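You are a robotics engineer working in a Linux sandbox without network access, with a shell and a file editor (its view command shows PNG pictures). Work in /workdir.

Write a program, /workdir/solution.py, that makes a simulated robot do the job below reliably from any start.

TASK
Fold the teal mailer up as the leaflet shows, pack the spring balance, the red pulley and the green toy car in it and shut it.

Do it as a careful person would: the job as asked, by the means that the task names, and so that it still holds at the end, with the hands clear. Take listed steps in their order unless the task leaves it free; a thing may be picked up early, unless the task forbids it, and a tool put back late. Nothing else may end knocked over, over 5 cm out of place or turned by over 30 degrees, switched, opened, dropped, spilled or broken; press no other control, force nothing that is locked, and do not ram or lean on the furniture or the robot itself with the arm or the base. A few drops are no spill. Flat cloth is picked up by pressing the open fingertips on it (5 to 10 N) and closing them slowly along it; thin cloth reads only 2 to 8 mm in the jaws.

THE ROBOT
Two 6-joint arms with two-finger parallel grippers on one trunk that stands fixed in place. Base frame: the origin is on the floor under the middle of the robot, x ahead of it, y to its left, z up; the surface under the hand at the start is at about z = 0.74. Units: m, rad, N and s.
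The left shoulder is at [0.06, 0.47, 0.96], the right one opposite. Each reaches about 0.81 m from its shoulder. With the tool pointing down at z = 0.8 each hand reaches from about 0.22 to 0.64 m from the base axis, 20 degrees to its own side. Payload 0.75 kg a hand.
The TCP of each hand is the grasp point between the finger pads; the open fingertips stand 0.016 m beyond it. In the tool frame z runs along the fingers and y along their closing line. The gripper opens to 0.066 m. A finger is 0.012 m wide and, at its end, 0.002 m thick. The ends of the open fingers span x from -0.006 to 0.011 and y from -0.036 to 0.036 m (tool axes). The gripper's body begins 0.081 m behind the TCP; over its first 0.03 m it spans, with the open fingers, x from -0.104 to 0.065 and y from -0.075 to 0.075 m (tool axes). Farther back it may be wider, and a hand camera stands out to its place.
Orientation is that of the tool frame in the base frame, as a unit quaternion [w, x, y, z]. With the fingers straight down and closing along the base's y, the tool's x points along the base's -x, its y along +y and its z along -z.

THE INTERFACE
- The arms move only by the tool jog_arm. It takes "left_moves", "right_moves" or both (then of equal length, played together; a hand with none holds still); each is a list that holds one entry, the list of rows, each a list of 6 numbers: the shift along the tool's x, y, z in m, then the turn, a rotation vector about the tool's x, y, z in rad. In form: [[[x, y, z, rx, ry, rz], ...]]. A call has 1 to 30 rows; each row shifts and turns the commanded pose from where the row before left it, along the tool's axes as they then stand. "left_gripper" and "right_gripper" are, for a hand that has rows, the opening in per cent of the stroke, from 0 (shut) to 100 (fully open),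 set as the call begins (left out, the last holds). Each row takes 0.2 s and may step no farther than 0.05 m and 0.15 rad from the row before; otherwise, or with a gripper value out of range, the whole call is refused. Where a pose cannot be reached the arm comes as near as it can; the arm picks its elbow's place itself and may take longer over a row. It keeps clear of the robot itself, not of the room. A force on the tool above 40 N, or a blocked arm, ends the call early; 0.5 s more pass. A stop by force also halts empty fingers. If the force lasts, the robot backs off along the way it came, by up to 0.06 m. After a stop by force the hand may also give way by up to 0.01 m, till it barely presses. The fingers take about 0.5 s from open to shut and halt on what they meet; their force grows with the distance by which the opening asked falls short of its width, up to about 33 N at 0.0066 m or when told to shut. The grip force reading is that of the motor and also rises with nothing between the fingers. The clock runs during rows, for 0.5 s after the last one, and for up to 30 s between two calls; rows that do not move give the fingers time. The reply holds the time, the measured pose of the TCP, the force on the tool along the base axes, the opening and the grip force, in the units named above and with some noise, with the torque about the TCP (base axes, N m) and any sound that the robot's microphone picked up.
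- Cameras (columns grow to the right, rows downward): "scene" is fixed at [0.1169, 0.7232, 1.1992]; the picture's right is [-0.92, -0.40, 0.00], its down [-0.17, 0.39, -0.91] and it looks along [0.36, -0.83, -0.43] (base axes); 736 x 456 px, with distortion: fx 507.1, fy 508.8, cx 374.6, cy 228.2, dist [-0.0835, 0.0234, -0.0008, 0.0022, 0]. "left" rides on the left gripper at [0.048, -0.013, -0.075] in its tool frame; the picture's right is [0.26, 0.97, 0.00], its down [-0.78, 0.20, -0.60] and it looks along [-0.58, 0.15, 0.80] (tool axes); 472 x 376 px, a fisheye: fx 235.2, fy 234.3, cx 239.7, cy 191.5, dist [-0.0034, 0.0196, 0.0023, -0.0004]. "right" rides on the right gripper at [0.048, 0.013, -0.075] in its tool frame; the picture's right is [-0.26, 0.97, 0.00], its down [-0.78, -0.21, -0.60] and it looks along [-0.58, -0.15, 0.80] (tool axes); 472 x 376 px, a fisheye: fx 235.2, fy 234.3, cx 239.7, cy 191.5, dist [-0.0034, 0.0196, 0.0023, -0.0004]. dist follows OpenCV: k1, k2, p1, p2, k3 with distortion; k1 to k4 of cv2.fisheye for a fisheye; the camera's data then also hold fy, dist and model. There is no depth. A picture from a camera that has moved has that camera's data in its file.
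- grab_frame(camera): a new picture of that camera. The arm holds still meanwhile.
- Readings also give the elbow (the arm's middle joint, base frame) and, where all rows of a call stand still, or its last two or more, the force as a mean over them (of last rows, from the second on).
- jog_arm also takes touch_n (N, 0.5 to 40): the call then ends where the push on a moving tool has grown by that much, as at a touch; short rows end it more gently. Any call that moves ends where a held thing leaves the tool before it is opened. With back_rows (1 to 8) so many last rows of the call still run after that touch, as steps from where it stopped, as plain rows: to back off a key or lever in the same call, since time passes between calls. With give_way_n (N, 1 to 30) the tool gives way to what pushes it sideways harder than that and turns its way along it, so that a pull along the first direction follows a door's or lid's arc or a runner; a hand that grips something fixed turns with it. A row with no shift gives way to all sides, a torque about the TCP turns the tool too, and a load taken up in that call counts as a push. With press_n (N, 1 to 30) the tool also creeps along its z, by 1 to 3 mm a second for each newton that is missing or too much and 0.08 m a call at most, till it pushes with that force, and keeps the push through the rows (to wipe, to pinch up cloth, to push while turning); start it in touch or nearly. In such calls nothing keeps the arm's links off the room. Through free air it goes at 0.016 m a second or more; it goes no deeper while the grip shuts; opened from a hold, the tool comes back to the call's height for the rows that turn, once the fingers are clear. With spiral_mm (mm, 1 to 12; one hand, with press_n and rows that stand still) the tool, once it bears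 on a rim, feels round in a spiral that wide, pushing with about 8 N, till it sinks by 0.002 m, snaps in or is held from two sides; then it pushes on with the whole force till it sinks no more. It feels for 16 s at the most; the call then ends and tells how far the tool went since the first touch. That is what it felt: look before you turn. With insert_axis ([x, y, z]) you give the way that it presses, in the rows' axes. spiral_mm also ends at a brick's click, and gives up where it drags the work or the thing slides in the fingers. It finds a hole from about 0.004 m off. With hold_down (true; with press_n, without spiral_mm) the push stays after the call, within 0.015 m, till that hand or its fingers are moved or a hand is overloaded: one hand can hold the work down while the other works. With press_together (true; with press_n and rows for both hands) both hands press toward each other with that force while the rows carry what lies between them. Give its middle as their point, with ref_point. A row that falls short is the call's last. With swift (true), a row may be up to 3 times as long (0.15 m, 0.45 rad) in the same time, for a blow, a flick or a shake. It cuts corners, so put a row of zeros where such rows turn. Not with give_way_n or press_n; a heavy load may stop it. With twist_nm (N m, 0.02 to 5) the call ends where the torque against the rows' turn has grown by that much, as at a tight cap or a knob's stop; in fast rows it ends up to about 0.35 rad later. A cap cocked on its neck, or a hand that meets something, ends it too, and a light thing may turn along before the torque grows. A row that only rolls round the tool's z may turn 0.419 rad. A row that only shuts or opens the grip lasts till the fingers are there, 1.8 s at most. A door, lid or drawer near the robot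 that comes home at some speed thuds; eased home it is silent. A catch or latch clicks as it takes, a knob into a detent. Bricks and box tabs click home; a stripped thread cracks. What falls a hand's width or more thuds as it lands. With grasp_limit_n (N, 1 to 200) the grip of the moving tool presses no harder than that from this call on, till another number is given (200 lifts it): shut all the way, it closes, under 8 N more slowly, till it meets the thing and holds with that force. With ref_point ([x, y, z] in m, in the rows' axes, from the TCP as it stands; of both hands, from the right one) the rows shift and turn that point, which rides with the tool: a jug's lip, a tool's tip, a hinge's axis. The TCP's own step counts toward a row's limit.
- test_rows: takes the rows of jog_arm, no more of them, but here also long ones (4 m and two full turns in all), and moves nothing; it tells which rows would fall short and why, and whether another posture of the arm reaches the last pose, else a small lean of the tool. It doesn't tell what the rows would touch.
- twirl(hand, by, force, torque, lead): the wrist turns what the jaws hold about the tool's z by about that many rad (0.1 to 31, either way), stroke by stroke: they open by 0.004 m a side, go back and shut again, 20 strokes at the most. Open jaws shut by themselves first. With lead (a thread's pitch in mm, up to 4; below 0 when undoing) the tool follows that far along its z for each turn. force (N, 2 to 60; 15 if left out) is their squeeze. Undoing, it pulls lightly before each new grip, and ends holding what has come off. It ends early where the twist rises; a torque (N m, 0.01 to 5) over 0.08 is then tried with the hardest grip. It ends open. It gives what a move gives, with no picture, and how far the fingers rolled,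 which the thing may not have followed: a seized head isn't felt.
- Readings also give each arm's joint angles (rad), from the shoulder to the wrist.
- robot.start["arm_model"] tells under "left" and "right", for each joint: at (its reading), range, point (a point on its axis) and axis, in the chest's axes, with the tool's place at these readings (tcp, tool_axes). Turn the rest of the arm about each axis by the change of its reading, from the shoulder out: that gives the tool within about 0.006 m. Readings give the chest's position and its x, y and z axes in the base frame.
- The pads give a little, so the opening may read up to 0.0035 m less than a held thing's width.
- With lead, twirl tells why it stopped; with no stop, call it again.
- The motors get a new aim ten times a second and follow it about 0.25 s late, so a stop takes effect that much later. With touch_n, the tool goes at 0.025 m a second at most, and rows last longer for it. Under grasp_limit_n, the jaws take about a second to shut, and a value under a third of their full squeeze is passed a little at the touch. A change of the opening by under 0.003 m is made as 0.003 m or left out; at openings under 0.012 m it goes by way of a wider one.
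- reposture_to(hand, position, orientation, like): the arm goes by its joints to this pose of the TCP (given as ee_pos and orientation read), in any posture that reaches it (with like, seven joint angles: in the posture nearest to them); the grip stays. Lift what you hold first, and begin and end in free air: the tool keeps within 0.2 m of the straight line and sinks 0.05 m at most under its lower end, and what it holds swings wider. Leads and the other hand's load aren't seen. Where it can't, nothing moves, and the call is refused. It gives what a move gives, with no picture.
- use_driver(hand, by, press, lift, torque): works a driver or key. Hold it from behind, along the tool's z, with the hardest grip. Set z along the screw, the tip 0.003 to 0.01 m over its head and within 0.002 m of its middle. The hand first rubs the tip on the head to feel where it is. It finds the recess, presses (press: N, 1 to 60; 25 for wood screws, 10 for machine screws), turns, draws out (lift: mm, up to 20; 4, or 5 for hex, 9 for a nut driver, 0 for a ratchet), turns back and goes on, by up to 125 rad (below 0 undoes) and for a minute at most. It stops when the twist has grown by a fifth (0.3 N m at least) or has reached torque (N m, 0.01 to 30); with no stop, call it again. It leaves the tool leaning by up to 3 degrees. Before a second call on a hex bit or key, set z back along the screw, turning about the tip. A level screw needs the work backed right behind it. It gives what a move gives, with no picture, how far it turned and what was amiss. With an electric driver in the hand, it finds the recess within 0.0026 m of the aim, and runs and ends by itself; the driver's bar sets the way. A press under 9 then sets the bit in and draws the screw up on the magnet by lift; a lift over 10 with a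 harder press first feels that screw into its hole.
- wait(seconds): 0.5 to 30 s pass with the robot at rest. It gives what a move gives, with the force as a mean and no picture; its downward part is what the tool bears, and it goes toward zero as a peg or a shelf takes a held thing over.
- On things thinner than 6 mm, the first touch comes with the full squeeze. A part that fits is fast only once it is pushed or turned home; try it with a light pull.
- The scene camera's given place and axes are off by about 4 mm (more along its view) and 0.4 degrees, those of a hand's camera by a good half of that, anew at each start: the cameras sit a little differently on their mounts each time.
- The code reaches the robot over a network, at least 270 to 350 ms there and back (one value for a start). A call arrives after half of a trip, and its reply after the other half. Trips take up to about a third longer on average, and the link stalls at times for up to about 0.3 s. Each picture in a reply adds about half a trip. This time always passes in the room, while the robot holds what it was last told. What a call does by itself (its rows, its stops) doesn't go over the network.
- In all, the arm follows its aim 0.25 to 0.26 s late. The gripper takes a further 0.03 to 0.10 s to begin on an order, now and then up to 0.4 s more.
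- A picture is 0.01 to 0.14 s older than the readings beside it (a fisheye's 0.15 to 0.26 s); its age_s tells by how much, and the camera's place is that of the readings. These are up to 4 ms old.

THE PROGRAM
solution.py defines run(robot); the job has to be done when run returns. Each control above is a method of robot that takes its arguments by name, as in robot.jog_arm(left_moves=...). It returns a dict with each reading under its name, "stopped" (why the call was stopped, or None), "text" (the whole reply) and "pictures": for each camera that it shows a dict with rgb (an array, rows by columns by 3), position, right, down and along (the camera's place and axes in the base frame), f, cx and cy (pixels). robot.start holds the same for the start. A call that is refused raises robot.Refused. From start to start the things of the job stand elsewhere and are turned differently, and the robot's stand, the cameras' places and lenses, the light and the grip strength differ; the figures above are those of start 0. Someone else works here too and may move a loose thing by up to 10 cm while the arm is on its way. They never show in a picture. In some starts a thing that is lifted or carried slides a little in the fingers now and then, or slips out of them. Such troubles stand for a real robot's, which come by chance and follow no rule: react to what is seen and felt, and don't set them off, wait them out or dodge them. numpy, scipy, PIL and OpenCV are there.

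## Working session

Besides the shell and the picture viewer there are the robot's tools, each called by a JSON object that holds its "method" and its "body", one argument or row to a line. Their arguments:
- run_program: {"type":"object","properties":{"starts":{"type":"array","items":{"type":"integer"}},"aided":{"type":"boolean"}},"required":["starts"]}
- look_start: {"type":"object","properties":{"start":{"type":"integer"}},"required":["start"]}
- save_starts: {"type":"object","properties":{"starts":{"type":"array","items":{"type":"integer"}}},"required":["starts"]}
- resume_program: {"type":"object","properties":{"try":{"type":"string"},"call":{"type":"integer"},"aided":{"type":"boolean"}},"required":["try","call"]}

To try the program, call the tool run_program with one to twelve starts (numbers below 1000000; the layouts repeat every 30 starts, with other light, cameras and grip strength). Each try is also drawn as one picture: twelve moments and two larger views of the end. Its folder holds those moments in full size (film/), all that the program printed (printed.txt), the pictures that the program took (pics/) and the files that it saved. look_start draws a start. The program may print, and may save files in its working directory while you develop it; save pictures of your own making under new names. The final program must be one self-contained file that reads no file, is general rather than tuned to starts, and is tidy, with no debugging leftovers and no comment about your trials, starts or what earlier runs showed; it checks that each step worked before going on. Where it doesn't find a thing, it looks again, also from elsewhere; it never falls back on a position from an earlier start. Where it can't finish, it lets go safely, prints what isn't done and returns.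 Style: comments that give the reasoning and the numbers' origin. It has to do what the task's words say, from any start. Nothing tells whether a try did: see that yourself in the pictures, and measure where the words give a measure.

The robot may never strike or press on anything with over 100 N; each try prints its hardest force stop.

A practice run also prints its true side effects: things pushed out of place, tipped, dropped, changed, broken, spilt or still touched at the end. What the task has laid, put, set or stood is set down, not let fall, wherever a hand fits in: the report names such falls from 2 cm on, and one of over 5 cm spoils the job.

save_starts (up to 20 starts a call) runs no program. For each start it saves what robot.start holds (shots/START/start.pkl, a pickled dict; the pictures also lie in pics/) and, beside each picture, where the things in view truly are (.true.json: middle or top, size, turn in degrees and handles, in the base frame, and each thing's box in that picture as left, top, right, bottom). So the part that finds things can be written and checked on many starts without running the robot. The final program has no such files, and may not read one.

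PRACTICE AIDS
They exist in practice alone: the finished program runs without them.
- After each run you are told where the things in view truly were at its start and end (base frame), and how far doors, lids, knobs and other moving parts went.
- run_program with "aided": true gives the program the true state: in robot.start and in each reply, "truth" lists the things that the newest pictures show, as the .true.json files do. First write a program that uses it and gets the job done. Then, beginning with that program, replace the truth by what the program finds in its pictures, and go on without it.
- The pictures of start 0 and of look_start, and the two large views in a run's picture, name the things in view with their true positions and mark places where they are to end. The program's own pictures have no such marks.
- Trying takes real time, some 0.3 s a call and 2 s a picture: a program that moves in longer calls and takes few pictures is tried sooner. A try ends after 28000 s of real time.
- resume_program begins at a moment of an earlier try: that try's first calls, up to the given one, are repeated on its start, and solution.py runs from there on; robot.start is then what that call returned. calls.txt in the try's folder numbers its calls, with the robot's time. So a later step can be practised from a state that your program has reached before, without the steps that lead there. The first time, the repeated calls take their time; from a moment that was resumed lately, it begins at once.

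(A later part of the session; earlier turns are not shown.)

```bash
cd /workdir && cat dev/geo.py dev/model.py dev/core.py
```

```text
import json, pickle, time, itertools, math
import numpy as np, cv2
from scipy.spatial.transform import Rotation as Rot
from scipy.optimize import least_squares
def A(*a): return np.array(a, float)
def unit(v): v=np.asarray(v,float); return v/np.linalg.norm(v)
def rotv(v):
    x,y,z=v; t=math.sqrt(x*x+y*y+z*z)
    if t<1e-12: return np.eye(3)
    x,y,z=x/t,y/t,z/t; s,c=math.sin(t),math.cos(t); k=1-c
    return np.array([[c+x*x*k,x*y*k-z*s,x*z*k+y*s],[x*y*k+z*s,c+y*y*k,y*z*k-x*s],[x*z*k-y*s,y*z*k+x*s,c+z*z*k]])
def logr(R): return Rot.from_matrix(R).as_rotvec()
def q2R(q): return Rot.from_quat([q[1],q[2],q[3],q[0]]).as_matrix()
def R2q(R): q=Rot.from_matrix(R).as_quat(); return [q[3],q[0],q[1],q[2]]
def Rx(a): return rotv([np.radians(a),0,0])
def Ry(a): return rotv([0,np.radians(a),0])
def Rz(a): return rotv([0,0,np.radians(a)])
def T_(R=np.eye(3),p=(0,0,0)):
    T=np.eye(4);T[:3,:3]=R;T[:3,3]=p;return T
def inv(T): return T_(T[:3,:3].T,-T[:3,:3].T@T[:3,3])
def app(T,p): return np.asarray(p)@T[:3,:3].T+T[:3,3]
def camT(c):
    R=np.array([c['right'],c['down'],c['along']],float).T
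    u,_,v=np.linalg.svd(R); return T_(u@v,c['position'])
def proj_c(c,P):
    P=np.atleast_2d(P); d=np.asarray(c['dist'],float)
    if c['model']=='fisheye':
        r=np.hypot(P[:,0],P[:,1])+1e-12; t=np.arctan2(r,P[:,2]); t2=t*t
        s=t*(1+t2*(d[0]+t2*(d[1]+t2*(d[2]+t2*d[3]))))/r
        x,y=P[:,0]*s,P[:,1]*s
    else:
        z=np.maximum(P[:,2],1e-3); a,b=P[:,0]/z,P[:,1]/z; r2=np.minimum(a*a+b*b,2.0)
        s=1+r2*(d[0]+r2*(d[1]+r2*d[4]))
        x=a*s+2*d[2]*a*b+d[3]*(r2+2*a*a); y=b*s+d[2]*(r2+2*b*b)+2*d[3]*a*b
    return np.stack([c['f']*x+c['cx'],c['fy']*y+c['cy']],1)
def proj(c,P,T=None): return proj_c(c,app(inv(camT(c) if T is None else T),P))
def rays_c(c,px):
    px=np.atleast_2d(np.asarray(px,float)); d=np.asarray(c['dist'],float)
    x=(px[:,0]-c['cx'])/c['f']; y=(px[:,1]-c['cy'])/c['fy']
    if c['model']=='fisheye':
        r=np.hypot(x,y)+1e-12; t=r.copy()
        for _ in range(8):
            t2=t*t; t=r/(1+t2*(d[0]+t2*(d[1]+t2*(d[2]+t2*d[3]))))
        return np.stack([np.sin(t)*x/r,np.sin(t)*y/r,np.cos(t)],1)
    a,b=x.copy(),y.copy()
    for _ in range(8):
        r2=a*a+b*b; s=1+r2*(d[0]+r2*(d[1]+r2*d[4]))
        a,b=(x-2*d[2]*a*b-d[3]*(r2+2*a*a))/s,(y-d[2]*(r2+2*b*b)-2*d[3]*a*b)/s
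    v=np.stack([a,b,np.ones_like(a)],1); return v/np.linalg.norm(v,axis=1,keepdims=True)
def onplane(c,px,z,T=None):
    T=camT(c) if T is None else T
    v=rays_c(c,px)@T[:3,:3].T; return T[:3,3]+v*((z-T[2,3])/v[:,2])[:,None]
SIGN={'left':-1.,'right':1.}
def shoulder(h): return A(.06,-.47*SIGN[h],.96)
L1,L1OFF,L2,L3=np.hypot(.3,.06),np.arctan2(.06,.3),.3,.1998
QLO=A(-3.054,-1.815,.035,-3.054,-1.833,-3.054);QHI=A(3.054,1.222,3.107,3.054,2.199,3.054)
TOOL0=np.array([[0,0,1],[0,1,0],[-1,0,0]],float)
def fk(h,q,allp=False):
    s=SIGN[h]; R=rotv([0,0,s*q[0]]); p=shoulder(h)
    e=p+R@rotv([0,q[1]+L1OFF,0])@A(0,0,L1)
    R=R@rotv([0,q[1]+q[2]-np.pi/2,0]); w=e+R[:,0]*L2
    R=R@rotv([s*q[3],0,0])@rotv([0,q[4],0])@rotv([s*q[5],0,0])@TOOL0
    T=T_(R,w+R[:,2]*L3)
    return (T,e,w) if allp else T
def ik(h,T,flip=False):
    s=SIGN[h]; w=T[:3,3]-T[:3,2]*L3-shoulder(h); d=np.linalg.norm(w)
    az=np.arctan2(w[1],w[0]); el=np.arctan2(w[2],np.hypot(w[0],w[1]))
    c=(L1*L1+d*d-L2*L2)/(2*L1*d)
    if abs(c)>1: return None
    up=el+np.arccos(c); q1=np.pi/2-up-L1OFF
    bend=np.pi-np.arccos((L1*L1+L2*L2-d*d)/(2*L1*L2)); q2=bend+L1OFF
    R=(rotv([0,0,az])@rotv([0,q1+q2-np.pi/2,0])).T@T[:3,:3]@TOOL0.T
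    q4=np.arccos(np.clip(R[0,0],-1,1)); q3=np.arctan2(R[1,0],-R[2,0]); q5=np.arctan2(R[0,1],R[0,2])
    if flip: q4=-q4; q3=(q3+2*np.pi)%(2*np.pi)-np.pi; q5=(q5+2*np.pi)%(2*np.pi)-np.pi
    return A(s*az,q1,q2,s*q3,q4,s*q5)
def toolR(z,xhint):
    z=unit(z); x=unit(np.asarray(xhint,float)-z*np.dot(xhint,z)); return np.array([x,np.cross(z,x),z]).T
DOWN=np.diag([-1.,1,-1])
TH=3.0
def mirror(poly,su,sv): return [(u*su,v*sv) for u,v in poly]
def make_panels():
    # name: parent, pivot (u,v), axis (u,v), outline; the outline's closing edge is the hinge
    P={'base':(None,(0,0),(1,0),[(-54,-88.2),(54,-88.2),(54,88.2),(-54,88.2)])}
    notch=[(-113+10*np.cos(a),10*np.sin(a)) for a in np.linspace(-np.pi/2,np.pi/2,5)]
    P['front']=('base',(-54,0),(0,1),[(-54,-85),(-113,-85)]+notch+[(-113,85),(-54,85)])
    P['back']=('base',(54,0),(0,-1),[(54,-85),(113,-85),(113,85),(54,85)])
    P['lid']=('back',(113,0),(0,-1),[(113,-76.7),(217.7,-76.7),(217.7,76.7),(113,76.7)])
    t=[(217.7,72.5),(254,72),(263,69),(269.5,62.5),(272,53)]
    P['tuck']=('lid',(217.7,0),(0,-1),mirror(t,1,-1)+t[::-1])
    for s,n in((1,'L'),(-1,'R')):
        ear=[(58,85),(58,130),(61,134),(94.5,134),(108.5,110),(110.5,85)]
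        P['fear'+n]=('front',(0,85*s),(s,0),mirror(ear,-1,s))
        P['bear'+n]=('back',(0,85*s),(s,0),mirror(ear,1,s))
        P['outer'+n]=('base',(0,88.2*s),(s,0),mirror([(-55,88.2),(-55,147.3),(55,147.3),(55,88.2)],1,s))
        P['top'+n]=('outer'+n,(0,147.3*s),(s,0),mirror([(-51.5,147.3),(-51.5,154.1),(51.5,154.1),(51.5,147.3)],1,s))
        P['inner'+n]=('top'+n,(0,154.1*s),(s,0),mirror([(-51.5,154.1),(-48.5,212),(48.5,212),(51.5,154.1)],1,s))
        P['wing'+n]=('lid',(0,76.7*s),(s,0),mirror([(115,76.7),(118,90),(128,104),(160,127),(194,127),(211,76.7)],1,s))
    return P
PANELS=make_panels()
def frames(ang):
    F={}
    for n,(par,piv,ax,_) in PANELS.items():
        if par is None: F[n]=np.eye(4); continue
        R=rotv(np.radians(ang.get(n,0.))*A(*ax,0)); p=A(*piv,TH/2)/1e3
        F[n]=F[par]@T_(R,p-R@p)
    return F
def inside(poly,q):
    a=np.asarray(poly,float); b=np.roll(a,-1,0)
    x,y=q[:,0,None],q[:,1,None]
    c=((a[:,1]>y)!=(b[:,1]>y))&(x<(b[:,0]-a[:,0])*(y-a[:,1])/(b[:,1]-a[:,1]+1e-12)+a[:,0])
    return c.sum(1)%2==1
def make_rim(step=3.):
    out={}
    for n,(_,_,_,poly) in PANELS.items():
        pts=[];nrm=[]
        for a,b in zip(np.array(poly,float),np.roll(np.array(poly,float),-1,0)):
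            l=np.linalg.norm(b-a); k=max(1,int(l/step)); q=a+(b-a)*((np.arange(k)+.5)/k)[:,None]
            e=A(b[1]-a[1],a[0]-b[0])/l
            if inside(poly,((a+b)/2+e*.2)[None])[0]: e=-e
            free=np.ones(k,bool)
            for m in PANELS:
                if m!=n: free&=~inside(PANELS[m][3],q+e*1.)
            pts.append(q[free]); nrm.append(np.tile(e,(free.sum(),1)))
        out[n]=(np.vstack(pts)/1e3,np.vstack(nrm))
    return out
RIM=make_rim()
def first_hit(F,o,d):
    best=np.full(len(d),np.inf); who=np.full(len(d),-1)
    for i,(n,(_,_,_,poly)) in enumerate(PANELS.items()):
        Ti=inv(F[n]); oo=app(Ti,o); dd=d@Ti[:3,:3].T
        t=(TH/2e3-oo[2])/(dd[:,2]+1e-12); q=(oo+dd*t[:,None])[:,:2]*1e3
        ok=(t>0)&(t<best)&inside(poly,q); best[ok]=t[ok]; who[ok]=i
    return best,who
def tealness(rgb):
    f=cv2.GaussianBlur(rgb.astype(np.float32),(0,0),.6)
    return ((f[...,1]+f[...,2])/2-f[...,0])/(f.sum(2)/3+15)
def sample(im,p): return cv2.remap(im,p[...,0].astype(np.float32),p[...,1].astype(np.float32),cv2.INTER_LINEAR,borderMode=cv2.BORDER_CONSTANT,borderValue=float('nan'))
def outline(c,C,ang):
    """C: camera in the mailer frame. Visible rim points against non-mailer background."""
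    F=frames(ang); o=C[:3,3]; N=[];Q=[];P=[];E=[]
    for n,(q,e) in RIM.items():
        if not len(q): continue
        z=TH/1e3 if app(inv(F[n]),o)[2]>TH/2e3 else 0.
        q3=np.c_[q,np.full(len(q),z)]; N+=[n]*len(q); Q.append(q3); P.append(app(F[n],q3)); E.append(np.c_[e,np.zeros(len(e))]@F[n][:3,:3].T)
    N=np.array(N);Q=np.vstack(Q);P=np.vstack(P);E=np.vstack(E)
    Tn=np.vstack([np.cross(np.c_[RIM[n][1],np.zeros(len(RIM[n][1]))],[0,0,1])@F[n][:3,:3].T for n in RIM if len(RIM[n][0])])
    p=proj(c,P,C); t=proj(c,P+Tn*1e-3,C)-p; nn=np.c_[t[:,1],-t[:,0]]; nn/=np.linalg.norm(nn,axis=1,keepdims=True)+1e-9
    nn*=np.sign(((proj(c,P+E*1e-3,C)-p)*nn).sum(1))[:,None]
    H,W=c['rgb'].shape[:2]; ok=(p[:,0]>3)&(p[:,0]<W-4)&(p[:,1]>3)&(p[:,1]<H-4)&(app(inv(C),P)[:,2]>.01)
    N,Q,P,p,nn=N[ok],Q[ok],P[ok],p[ok],nn[ok]
    d=P-o; r=np.linalg.norm(d,axis=1); t,_=first_hit(F,o,d/r[:,None]); seen=t>r-.008
    _,w=first_hit(F,o,rays_c(c,p+nn*5)@C[:3,:3].T)
    return N,Q,P,p,nn,seen,w<0
def find_edges(teal,bright,p,nn,reach):
    s=np.arange(-reach-3,reach+3.01,.5); pts=p[:,None]+nn[:,None]*s[None,:,None]
    v=sample(teal,pts); g=v[:,:-6]-v[:,6:]; sc=s[3:-3]
    g=np.nan_to_num(g); k=np.argmax(g*(1-.3*(sc/reach)**2),1); i=np.arange(len(k)); k=np.clip(k,1,len(sc)-2)
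    a,b,cc=g[i,k-1],g[i,k],g[i,k+1]; off=sc[k]+.25*np.clip((a-cc)/(a-2*b+cc-1e-9),-1,1)
    br=sample(bright,pts); outv=br[i,np.minimum(k+9,len(s)-1)]; inv_=br[i,np.maximum(k-3,0)]
    return off,(b>.12)&(outv>inv_*.9)
def fit_cam(c,C,ang={},reaches=(25,12,6,3,3)):
    teal=tealness(c['rgb']); bright=c['rgb'].astype(np.float32).mean(2)
    for reach in reaches:
        N,Q,P,p,nn,seen,bg=outline(c,C,ang); k=seen&bg; N,Q,P,p,nn=N[k],Q[k],P[k],p[k],nn[k]
        off,ok=find_edges(teal,bright,p,nn,reach); N,Q,P,tg,nn=N[ok],Q[ok],P[ok],(p+nn*off[:,None])[ok],nn[ok]
        f=lambda x:((proj(c,P,C@T_(rotv(x[:3]),x[3:]))-tg)*nn).sum(1)
        r=least_squares(f,np.zeros(6),loss='cauchy',f_scale=reach/5,x_scale=[1,1,1,.2,.2,.2]); C=C@T_(rotv(r.x[:3]),r.x[3:])
    return C,r.fun,N,Q,tg
def draw(c,C,ang={},sc=2,tg=None):
    im=cv2.resize(c['rgb'][...,::-1].copy(),None,fx=sc,fy=sc,interpolation=cv2.INTER_CUBIC)
    N,Q,P,p,nn,seen,bg=outline(c,C,ang)
    for q,b in zip(p[seen],bg[seen]): cv2.circle(im,tuple(int(v) for v in((q+.5)*sc-.5)*16),12,(0,0,255) if b else(255,0,255),-1,cv2.LINE_AA,4)
    return im
HANDS=('left','right')
TABLE=.74
TIP=.016
class Setback(Exception): pass
class Stuck(Exception): pass
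def pitch_loads(h,q):
    T,e,w=fk(h,q,True); s=shoulder(h); d=A(np.cos(SIGN[h]*q[0]),np.sin(SIGN[h]*q[0]),0); c=w+T[:3,2]*.1
    return (.6*(e-s)+(w-s)+1.5*(c-s))@d,((w-e)+1.5*(c-e))@d
def dead_band(h,q):
    a,b=pitch_loads(h,q)
    return A(0,BAND[0]*a,BAND[1]*b,0,0,0),A(.0017,BAND[2]*a,BAND[3]*b,.003,.004,.003)
STIFF=A(60,290,250,30,90,20)
def jacobian(h,q,at=(0,0,TIP)):
    p=app(fk(h,q),at); return np.array([(app(fk(h,q+d),at)-p)/1e-5 for d in np.eye(6)*1e-5])
BAND=[.0154,.013,.0117,.014]
class Arm:
    def __init__(s,h,start):
        s.h=h; s.dq=np.zeros(6); s.mount=np.eye(4); s.cmd=T_(DOWN,A(*start[h+'_ee_pos'])+A(0,0,.006)); s.update(start)
        s.edge=np.zeros((3,6)); s.exact=False; s.push=np.zeros(3); s.at=A(0,0,TIP); s.side=np.zeros(6); s.goal=s.true(); s.grip=100; s.floor=1.
    def update(s,r):
        h=s.h; s.read=T_(q2R(r[h+'_orientation']),r[h+'_ee_pos']); s.q=ik(h,s.read,r[h+'_joint angles'][5]<0)
        if s.q is None: s.q=np.delete(r[h+'_joint angles'],2)
        s.gap=r[h+'_finger_gap']; s.force=A(*r[h+'_force'])
    def true(s): return fk(s.h,s.q+s.dq)
    def plan(s,Ts,comp=True,push=None):
        """commanded poses for the true poses Ts"""
        out=[]; q0=s.q.copy(); side=s.side.copy()
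        f0=s.push; s.push=f0 if push is None else A(*push)
        for i,T in enumerate(Ts):
            q=ik(s.h,T)
            if q is None: raise Setback('unreachable %s %s'%(s.h,T[:3,3]))
            q=q-s.dq; d=q-q0
            if comp:
                mv=abs(d)>.001; side=np.where(mv,np.sign(d),side); q0=np.where(mv,q,q0)
            J=jacobian(s.h,q,s.at); give=J@(f0+(s.push-f0)*(i+1)/len(Ts))/STIFF; more=J@(s.push-f0)/STIFF
            if push is not None: side=np.where(~mv&(abs(more)>.002),np.sign(more),side)
            c,w=dead_band(s.h,q); out.append(fk(s.h,q+give-c+side*w-s.edge[side.astype(int),range(6)]))
        s.side=side
        return out
    def learn(s,q0,gain=.5):
        if not s.exact: return
        c,w=dead_band(s.h,s.q); e=s.q-ik(s.h,s.cmd)-c+s.side*w
        if abs(e[0])>.012 or np.linalg.norm(s.force)>11: return
        for j in range(6):
            k=int(s.side[j])
            if k and (s.q[j]-q0[j])*k>.001: s.edge[k,j]+=gain*np.clip(e[j]-s.edge[k,j],-.006,.006)
            elif k and (e[j]-s.edge[k,j])*k<0: s.edge[k,j]+=gain*np.clip(e[j]-s.edge[k,j],-.006,.006)
        s.edge[0]=(s.edge[1]+s.edge[-1])/2
def between(a,b,t): return T_(a[:3,:3]@rotv(logr(a[:3,:3].T@b[:3,:3])*t),a[:3,3]*(1-t)+b[:3,3]*t)
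def dist(a,b): return np.linalg.norm(a[:3,3]-b[:3,3]),np.linalg.norm(logr(a[:3,:3].T@b[:3,:3]))
class Rig:
    def __init__(s,robot):
        s.r=robot; s.arm={h:Arm(h,robot.start) for h in HANDS}; s.last=robot.start; s.n=0; s.log=[]; s.M=None; s.ang={}; s.views=[]; s.epochs=[]; s.scene=np.eye(4); s.held=None; s.board=None; s.clicks=0; s.ang={n:0. for n in PANELS}
    def call(s,name,**kw):
        try: r=getattr(s.r,name)(**kw)
        except s.r.Refused as e: raise Setback('refused: %s'%e)
        finally: s.n+=1
        s.clicks+=sum(ln.count('click') for ln in r['text'].split('\n') if ln.startswith('heard'))
        if name!='grab_frame':
            s.last=r
            for a in s.arm.values(): a.update(r)
        return r
    def send(s,C,**kw):
        """C: hand -> commanded poses, equally many"""
        rows={h:[] for h in C}; poses={h:[] for h in C}; cur={h:s.arm[h].cmd for h in C}
        for i in range(len(next(iter(C.values())))):
            k=max(int(max(d/.045,a/.14))+1 for d,a in(dist(cur[h],C[h][i]) for h in C))
            for h in C:
                a=cur[h]
                for j in range(1,k+1):
                    b=between(a,C[h][i],j/k); d=inv(cur[h])@b; cur[h]=b; poses[h].append(b)
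                    rows[h].append([float(v) for v in(*d[:3,3],*logr(d[:3,:3]))])
        n=len(rows[h])
        for a in range(0,n,30):
            r=s.call('jog_arm',**{h+'_moves':[rows[h][a:a+30]] for h in C},**kw)
            notes=[ln for ln in r['text'].split('\n') if not ln.startswith(('clock','left_','right_','chest','left joints','right joints','stops so far'))]
            if notes: s.say('   !',' | '.join(notes)[:260])
            cut=bool(r['stopped']) or 'approached as far' in r['text']
            for h in C: s.arm[h].cmd=poses[h][min(a+29,n-1)]
            for h in(HANDS if r['stopped'] else C if cut else()):
                s.arm[h].cmd=s.arm[h].read.copy(); s.arm[h].goal=s.arm[h].true(); s.arm[h].side[:]=0
            if cut and 'left the tool' not in(r['stopped'] or ''): raise Setback(r['stopped'] or 'out of reach')
            if cut: break
        return not cut
    def move(s,left=None,right=None,step=.03,turn=.12,still=0,comp=True,free=False,push={},rows=1,tag='',**kw):
        q0={h:a.q for h,a in s.arm.items()}
        G={h:(T if isinstance(T,list) else [T]) for h,T in(('left',left),('right',right)) if T is not None}
        P={h:[] for h in G}
        for i in range(len(next(iter(G.values())))):
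            a={h:G[h][i-1] if i else s.arm[h].goal for h in G}
            k=max(max(rows,int(max(d/step,t/turn)-1e-6)+1) for d,t in(dist(a[h],G[h][i]) for h in G))
            for h in G: P[h]+=[between(a[h],G[h][i],j/k) for j in range(1,k+1)]
        C={}
        for h in G:
            C[h]=s.arm[h].plan(P[h],comp,push.get(h)); C[h]+=[C[h][-1]]*still; s.arm[h].goal=G[h][-1]
            if h+'_gripper' in kw: s.arm[h].grip=kw[h+'_gripper']
        ok=s.send(C,**kw); s.note(tag,G)
        if ok and free:
            for h in G: s.arm[h].learn(q0[h])
        return ok
    def settle(s,*hands,tol=.001,tries=2):
        for _ in range(tries):
            G={h:s.arm[h].goal for h in hands if dist(s.arm[h].true(),s.arm[h].goal)[0]>tol}
            if G: s.move(**G,free=True,tag='_settle')
        if any(dist(s.arm[h].true(),s.arm[h].goal)[0]>.009 for h in hands): raise Setback('held off')
    def anchor(s,h,T):
        a=s.arm[h]; T=fk(h,ik(h,T)-a.dq)
        s.call('reposture_to',hand=h,position=[float(v) for v in T[:3,3]],orientation=[float(v) for v in R2q(T[:3,:3])])
        a.cmd=T; a.goal=a.true(); a.side[:]=0; a.exact=True; s.note('anchor',[h])
    def look(s,cam,tag=''):
        r=s.call('grab_frame',camera=cam); c=s.picture(r,cam); s.pic(c,r,tag)
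        return c
    def picture(s,r,cam):
        c=dict(r['pictures'][cam]); c['name']=cam
        if cam in s.arm: c['q']=s.arm[cam].q.copy(); c['X']=inv(s.arm[cam].read)@camT(c); c['gap']=s.arm[cam].gap
        return c
    def cam_pose(s,c):
        if c['name'] not in s.arm: return camT(c)@s.scene
        a=s.arm[c['name']]; return fk(a.h,c['q']+a.dq)@c['X']@a.mount
def small(x): return T_(rotv(x[:3]),x[3:6])
def log6(T): return np.r_[logr(T[:3,:3]),T[:3,3]]
def flat_pose(x): return T_(rotv([0,0,x[2]]),[x[0],x[1],TABLE])
def yaw_of(M): return np.arctan2(M[1,0],M[0,0])
```

```bash
cd /workdir && cat dev/track.py dev/find.py
```

```text
NAMES=list(PANELS)
def lineage(n): return [] if n=='base' else lineage(PANELS[n][0])+[n]
MOVES=np.array([[m in lineage(n) for m in NAMES] for n in NAMES])
def make_border(step=3.):
    """points round every panel: panel number, place, outward normal, and whether the card is cut there (else folded)"""
    rows=[]
    for i,(n,(_,_,_,poly)) in enumerate(PANELS.items()):
        for a,b in zip(np.array(poly,float),np.roll(np.array(poly,float),-1,0)):
            l=np.linalg.norm(b-a); k=max(1,int(l/step)); q=a+(b-a)*((np.arange(k)+.5)/k)[:,None]; e=A(b[1]-a[1],a[0]-b[0])/l
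            if inside(poly,((a+b)/2+e*.2)[None])[0]: e=-e
            cut=~np.any([inside(PANELS[m][3],q+e*.3) for m in PANELS if m!=n],0)
            rows+=[(i,*p/1e3,TH/2e3,*e,0,c) for p,c in zip(q,cut)]
    r=np.array(rows); return r[:,0].astype(int),r[:,1:4],r[:,4:7],r[:,7]>0
B_PANEL,B_POINT,B_OUT,B_CUT=make_border()
def border(F):
    T=np.array([F[n] for n in NAMES])[B_PANEL]; R=T[:,:3,:3]
    return np.einsum('nij,nj->ni',R,B_POINT)+T[:,:3,3],np.einsum('nij,nj->ni',R,B_OUT),R[:,:,2]
def rows_unit(v): return v/(np.linalg.norm(v,axis=1,keepdims=True)+1e-12)
def dots(a,b): return (a*b).sum(1)
class View:
    def __init__(s,c,C):
        s.c=c; s.C=C; s.teal=tealness(c['rgb']); s.bright=cv2.GaussianBlur(c['rgb'].astype(np.float32).mean(2),(0,0),.6)
        s.dark=(s.bright<.42*np.percentile(s.bright[s.teal<.2],70))&(abs(s.teal)<.25)
        s.vote=np.where(s.teal>TEAL,1,np.where(s.dark,0,-1)).astype(np.float32)[::2,::2].copy()
    def cover(s,M,P):
        """mm^2 of teal less other things under the card's silhouette"""
        C=inv(M)@s.C; Pc=app(inv(C),P); p=np.round(proj_c(s.c,Pc)*8).astype(np.int32); m=np.zeros(s.vote.shape,np.uint8)
        for i in range(len(NAMES)): cv2.fillPoly(m,[p[B_PANEL[::3]==i]],1,shift=4)
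        return s.vote[m>0].sum()*(2e3*max(np.linalg.norm(C[:3,3]),.2)/s.c['f'])**2
    def edges(s,M,F):
        """model points where teal must end: against the background (step) or at a brown cut edge before more teal (band)"""
        c=s.c; C=inv(M)@s.C; o=C[:3,3]; P,E,N=border(F); ray=rows_unit(P-o); N=N*-np.sign(dots(N,ray))[:,None]
        w=rows_unit(np.cross(np.cross(E,N),ray)); w*=np.sign(dots(w,E))[:,None]
        face=P+np.where(B_CUT[:,None],N,w)*TH/2e3; p=proj(c,face,C); H,W=s.teal.shape
        k=(p[:,0]>3)&(p[:,0]<W-4)&(p[:,1]>3)&(p[:,1]<H-4)&(app(inv(C),P)[:,2]>.02)
        P,face,p,w,ray,cut,who,N=P[k],face[k],p[k],w[k],ray[k],B_CUT[k],B_PANEL[k],N[k]
        t=proj(c,face+np.cross(w,ray)*1e-3,C)-p; t=proj(c,face+np.cross(E[k],N)*1e-3,C)-p; n=rows_unit(np.c_[t[:,1],-t[:,0]]); n*=np.sign(dots(proj(c,face+w*1e-3,C)-p,n))[:,None]
        width=np.where(cut,dots(proj(c,P-N*TH/2e3,C)-p,n),0); hit=lambda q:first_hit(F,o,rays_c(c,q)@C[:3,:3].T)
        near,owner=hit(p-n*2.5); far,beyond=hit(p+n*(np.maximum(width,0)+3)[:,None]); r=np.linalg.norm(P-o,axis=1)
        step=(beyond<0)&(owner==who); band=(beyond>=0)&(owner==who)&(width>1.1)&(far>r-.004); k=step|band
        return who[k],np.where(band[:,None],P,face)[k],(p+n*(band*width/2)[:,None])[k],n[k],(band*width)[k]
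    def search(s,p,n,width,reach):
        """offset of the best edge along each normal, its strength, and whether the robot hides the place"""
        d=np.arange(-reach,reach+.1,.5); half=(width/2+1.5)[:,None]; at=lambda im,x:sample(im,p[:,None]+n[:,None]*x[...,None])
        mid,inner,outer=at(s.teal,d+0*half),at(s.teal,d-half),at(s.teal,d+half); dark=at(s.dark.astype(np.float32),d+half+1)>.5
        g=np.nan_to_num(np.where(width[:,None]>0,np.minimum(inner,outer)-mid,np.where(outer<TEAL,1,.3)*(inner-outer)))*~dark
        k=np.clip(np.argmax(g*(1-.4*(d/reach)**2),1),1,len(d)-2); i=np.arange(len(k)); a,b,c=g[i,k-1],g[i,k],g[i,k+1]
        return d[k]+.25*np.clip((a-c)/(a-2*b+c-1e-9),-1,1),b,dark[:,len(d)//2]
    def support(s,M,F,reach=2):
        who,P,p,n,width=s.edges(M,F)
        if not len(p): return who,np.zeros(0)
        _,g,dark=s.search(p,n,width,reach); return who[~dark],np.clip(g[~dark]/.2,0,1)
def cover(views,M,ang):
    P=border(frames(ang))[0][::3]; return sum(v.cover(M,P) for v in views)
def merit(views,M,ang):
    F=frames(ang); return cover(views,M,ang)/30+sum((v.support(M,F)[1]-.4).sum() for v in views)
def shifted(M,x): return M@T_(rotv([0,0,x[2]]),(x[0],x[1],0))
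def slide(views,M,ang,step):
    """pattern search on the silhouette"""
    best=cover(views,M,ang)
    while step>.002:
        s,m=max(((cover(views,m,ang),m) for d in np.r_[np.eye(3),-np.eye(3)]*(step,step,step/.12) for m in[shifted(M,d)]),key=lambda t:t[0])
        if s>best: best,M=s,m
        else: step/=2
    return M
def refine(views,M,ang,loose,reaches=(7,4,3,2,2)):
    """Gauss-Newton on the edges: place, turn, every crease, and a little play in each camera's pose"""
    k=len(NAMES); sigma=np.r_[.01,.01,.06,np.radians([20 if n in loose else 3 for n in NAMES]),np.tile([.002]*3+[.0006]*3,len(views))]
    x=np.zeros(len(sigma)); C0=[v.C for v in views]
    state=lambda:(shifted(M,x[:3]),{n:ang.get(n,0)+np.degrees(a) for n,a in zip(NAMES,x[3:]) if n!='base'})
    for reach in reaches:
        Mx,ax=state(); F=frames(ax); Js=[]; rs=[]
        for i,v in enumerate(views):
            at=3+k+6*i; v.C=C0[i]@small(x[at:at+6]); who,P,p,n,width=v.edges(Mx,F)
            if not len(p): continue
            o,g,_=v.search(p,n,width,reach); ok=g>.08; who,P,n,o=who[ok],P[ok],n[ok],o[ok]; C=inv(Mx)@v.C
            p=proj(v.c,P,C); G=np.stack([dots(proj(v.c,P+d,C)-p,n)/1e-4 for d in np.eye(3)*1e-4],1); J=np.zeros((len(P),len(x)))
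            turn=lambda axis,pivot:dots(G,np.cross(axis,P-pivot))
            J[:,:2]=G[:,:2]; J[:,2]=turn((0,0,1),0)
            for j,name in enumerate(NAMES[1:],1):
                _,piv,axis,_=PANELS[name]; J[:,3+j]=MOVES[who,j]*turn(F[name][:3,:3]@A(*axis,0),app(F[name],A(*piv,TH/2)/1e3))
            J[:,at:at+6]=-np.c_[np.stack([turn(a,C[:3,3]) for a in C[:3,:3].T],1),G@C[:3,:3]]; Js.append(J); rs.append(o)
        if not Js: break
        J,r=np.vstack(Js),np.concatenate(rs); d=np.zeros(len(x))
        for scale in(1,.5,.3,.3):
            w=1/(1+((r-J@d)/(scale*reach))**2)**2/1.5**2; info=(J.T*w)@J+np.diag(sigma**-2); d=np.linalg.solve(info,(J.T*w)@r-x/sigma**2)
        x+=d
    for v,C in zip(views,C0): v.C=C
    return state()
def fit_box(views,M,before,expect,other=None):
    if other: return max((fit_box(views,M,before,e) for e in(expect,other)),key=lambda r:merit(views,*r[:2]))
    return fit_one(views,M,before,expect)
def fit_one(views,M,before,expect):
    """the mailer's pose and crease angles; a step may have done all, part or none of what was expected of it"""
    mix=lambda ang,keys,t:dict(ang,**{n:before.get(n,0)+t*(expect[n]-before.get(n,0)) for n in keys}); ang=dict(before,**expect)
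    moved=[n for n in expect if abs(expect[n]-before.get(n,0))>12]; groups={}
    for n in moved: groups.setdefault(n[-1] if n[:-1] in('outer','top','inner') else n,[]).append(n)
    M,ang=max(((slide(views,M,a,.008),a) for a in([ang,mix(ang,moved,0)] if moved else[ang])),key=lambda s:cover(views,*s))
    if moved:
        M=refine(views,M,ang,moved,(7,4))[0]
        for keys in groups.values():
            span=max(abs(expect[n]-before.get(n,0)) for n in keys); ts=np.arange(0,1+25/span,7/span)
            ang=max((mix(ang,keys,t) for t in ts),key=lambda a:merit(views,M,a))
    M,ang=refine(views,M,ang,list(expect)); F=frames(ang); found=np.concatenate([v.support(M,F)[1] for v in views])
    return M,ang,(found>.5).sum(),len(found)
TEAL=.38
def top_view(c,C,im,z,lo,size,res):
    """im seen from above on the plane z; rows run along x, columns along y"""
    x,y=np.meshgrid(lo[0]+res*np.arange(size[0]),lo[1]+res*np.arange(size[1]),indexing='ij')
    P=app(inv(C),np.stack([x.ravel(),y.ravel(),np.full(x.size,z)],1)); p=proj_c(c,P); p[P[:,2]<.01]=-9
    return sample(im,p.reshape(*size,2))
def match_blank(c,C,res=.005):
    lo=A(-.1,-.6); v=top_view(c,C,tealness(c['rgb']),TABLE,lo,(220,280),res); v=np.where(np.isnan(v),0,np.where(v>TEAL,1,-.3)).astype(np.float32); best=(0,None)
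    for yaw in range(-180,180,5):
        k=np.zeros((125,125),np.uint8)
        for *_,poly in PANELS.values(): cv2.fillPoly(k,[np.round((np.array(poly)@Rz(yaw)[:2,:2].T/1e3/res+62)[:,::-1]*16).astype(np.int32)],1,shift=4)
        r=cv2.filter2D(v,-1,(2.*k-cv2.dilate(k,np.ones((7,7)))).astype(np.float32),borderType=cv2.BORDER_CONSTANT)/k.sum(); i=np.unravel_index(r.argmax(),r.shape)
        if r[i]>best[0]: best=(r[i],T_(Rz(yaw),(*(lo+res*A(*i)),TABLE)))
    return best
def blank_view(c,C,reaches):
    """the camera's pose over the flat blank and its weight, or None"""
    try: C=fit_cam(c,C,reaches=reaches)[0]
    except ValueError: return None
    N,Q,P,p,nn,seen,bg=outline(c,C,{}); k=seen&bg
    if k.sum()<80: return None
    off,ok=find_edges(tealness(c['rgb']),c['rgb'].astype(np.float32).mean(2),p[k],nn[k],3); ok&=abs(off)<1
    if ok.sum()<max(70,.3*k.sum()) or np.median(abs(off[ok]))>.48: return None
    P,p,nn=P[k][ok],p[k][ok],nn[k][ok]
    J=np.array([((proj(c,P,C@small(d))-p)*nn).sum(1)/1e-5 for d in np.eye(6)*1e-5]).T
    S=np.linalg.inv(J.T@J/2.**2+np.eye(6))+np.diag([.003]*3+[.0005]*3)**2
    return dict(h=c['name'],q=c.get('q'),X=c.get('X',camT(c)),C=C,W=np.linalg.cholesky(np.linalg.inv(S)).T,n=(ok.sum(),k.sum(),np.median(abs(off[ok]))))
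def add_view(g,c):
    C=g.cam_pose(c); v=blank_view(c,inv(g.M)@C,(12,8,5,3,3)) if g.M is not None else None
    if v is None:
        score,M=match_blank(c,C)
        v=blank_view(c,inv(M)@C,(20,12,6,3,3)) if score>.15 else None
    if v is None: return False
    if g.M is None:
        M=C@inv(v['C']); g.M=flat_pose((*M[:2,3],yaw_of(M))); g.epochs.append(g.M)
    g.views.append(dict(v,epoch=len(g.epochs)-1)); calibrate(g); return True
SIGMA=np.r_[np.tile(A(.02,.02,.025,.04,.04,.03,.004,.004,.004,.002,.002,.002),2),.005,.005,.005,.004,.004,.008]
def calibrate(g):
    def res(x):
        o=[x[:30]/SIGMA]; Ms=[flat_pose(m) for m in x[30:].reshape(-1,3)]
        for v in g.views:
            y=x[:12] if v['h']=='left' else x[12:24]
            C=v['X']@small(x[24:30]) if v['h']=='scene' else fk(v['h'],v['q']+y[:6])@v['X']@small(y[6:])
            o.append(v['W']@log6(inv(Ms[v['epoch']]@v['C'])@C))
        return np.concatenate(o)
    x=np.concatenate([np.r_[a.dq,log6(a.mount)] for a in g.arm.values()]+[log6(g.scene)]+[(*M[:2,3],yaw_of(M)) for M in g.epochs])
    r=least_squares(res,x,loss='soft_l1',f_scale=2.,x_scale=.01,max_nfev=25); x=r.x
    for a,y in zip(g.arm.values(),(x[:12],x[12:24])): a.dq=y[:6]; a.mount=small(y[6:]); a.goal=a.true()
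    g.scene=small(x[24:30]); g.epochs=[flat_pose(m) for m in x[30:].reshape(-1,3)]; g.M=g.epochs[-1]
    g.misfit=np.sqrt((r.fun[30:].reshape(-1,6)**2).mean(1))
def survey_pose(M,h,dx,dy,z,lean,roll):
    s=-SIGN[h]; p=A(M[0,3]+dx,M[1,3]+dy*s,z)
    for _ in range(40):
        T=T_(toolR((lean[0],-s*lean[1],-1),(-np.cos(roll),-s*np.sin(roll),0)),p); q=ik(h,T)
        if q is not None and q[2]>.55 and q[1]<1.1: break
        p=p+unit((shoulder(h)-p)*[1,1,0])*.01
    return T
FAR=((.02,.06,.98,(0,.3),0),(.04,.02,.9,(-.2,.45),-.6),(.02,0,.86,(-.1,.7),.3))
NEAR=((.05,0,.93,(-.3,.45),0),(.07,.04,.85,(-.3,.15),-1.2),(.04,-.02,.84,(-.1,.8),-.2),(.08,0,.86,(-.3,.7),1.0),(.11,.0,.86,(-.5,.5),0))
def park(g,h): return T_(toolR((0,.3*SIGN[h],-1),(-1,0,0)),(.35,np.clip(g.M[1,3]-SIGN[h]*.27,-.3,.42),.97))
def survey(g,h,poses,M):
    for p in poses:
        g.move(**{h:survey_pose(M,h,*p)},tag='_survey',free=True,step=.045,turn=.14); add_view(g,g.look(h,'cal'))
def colours(rgb):
    f=cv2.GaussianBlur(rgb.astype(np.float32),(0,0),.6)+6; l=np.log(f); a,b=l[...,0]-l[...,1],l[...,1]-l[...,2]
    grey=(f.mean(2)>70)&(f.max(2)<250)&(np.hypot(a,b)<.22)
    if grey.sum()>500: a,b=a-np.median(a[grey]),b-np.median(b[grey])
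    return a,b,f.mean(2)
BOARD=.022
CAR,PULLEY,BALANCE='green toy car','red pulley','spring balance'
GOODS={CAR:((76,30,20),lambda a,b:(a<-.22)&(b>.2)),PULLEY:((42,20,17),lambda a,b:(a>.65)&(b<.28)),BALANCE:((93,20,17),lambda a,b:(b>.55)&(a>0)&(a<.42))}
def wood(a,b): return (a>.1)&(a<.42)&(b>.17)
def blobs(c,C,test,z,res,bridge):
    """outlines (base x, y) of the patches of one colour, laid on the plane z"""
    a,b,_=colours(c['rgb']); lo=A(.15,-.6); m=top_view(c,C,test(a,b).astype(np.float32),z,lo,(int(.55/res),int(1.05/res)),res)>.5
    k=int(bridge/res)|1; whole=cv2.morphologyEx(m.astype(np.uint8),cv2.MORPH_CLOSE,cv2.getStructuringElement(cv2.MORPH_ELLIPSE,(k,k)))
    out=cv2.findContours(whole,cv2.RETR_EXTERNAL,cv2.CHAIN_APPROX_SIMPLE)[0]
    return [cv2.convexHull((lo+res*o[:,0,::-1]).astype(np.float32))[:,0] for o in out if len(o)>3]
def rectangle(hull):
    p=cv2.boxPoints(cv2.minAreaRect(hull*1e3)).astype(float)/1e3; e=sorted((p[1]-p[0],p[2]-p[1]),key=np.linalg.norm)
    return p.mean(0),np.arctan2(e[1][1],e[1][0]),np.linalg.norm(e[1])*1e3,np.linalg.norm(e[0])*1e3
def find_board(c,C):
    for o in sorted(blobs(c,C,wood,TABLE+BOARD,.002,.004),key=cv2.contourArea)[::-1][:1]:
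        if cv2.contourArea(o)>.01: return o.astype(float)
def find_good(c,C,name,foot):
    (length,width,height),test=GOODS[name]; best=None
    for o in blobs(c,C,test,foot+height/2e3,.001,.022):
        p,yaw,l,w=rectangle(o); miss=np.hypot(l-length,w-width)
        if l>.5*length and miss<45 and(best is None or miss<best[0]): best=(miss,T_(rotv([0,0,yaw]),(*p,foot)))
    if best and name==PULLEY:
        miss,P=best; red=top_view(c,inv(P)@C,colours(c['rgb'])[0],height/1e3,(-.015,-.004),(31,9),.001)
        if np.nanmean(red[:13])<np.nanmean(red[-13:]): best=(miss,P@T_(Rz(180)))
    return best
```

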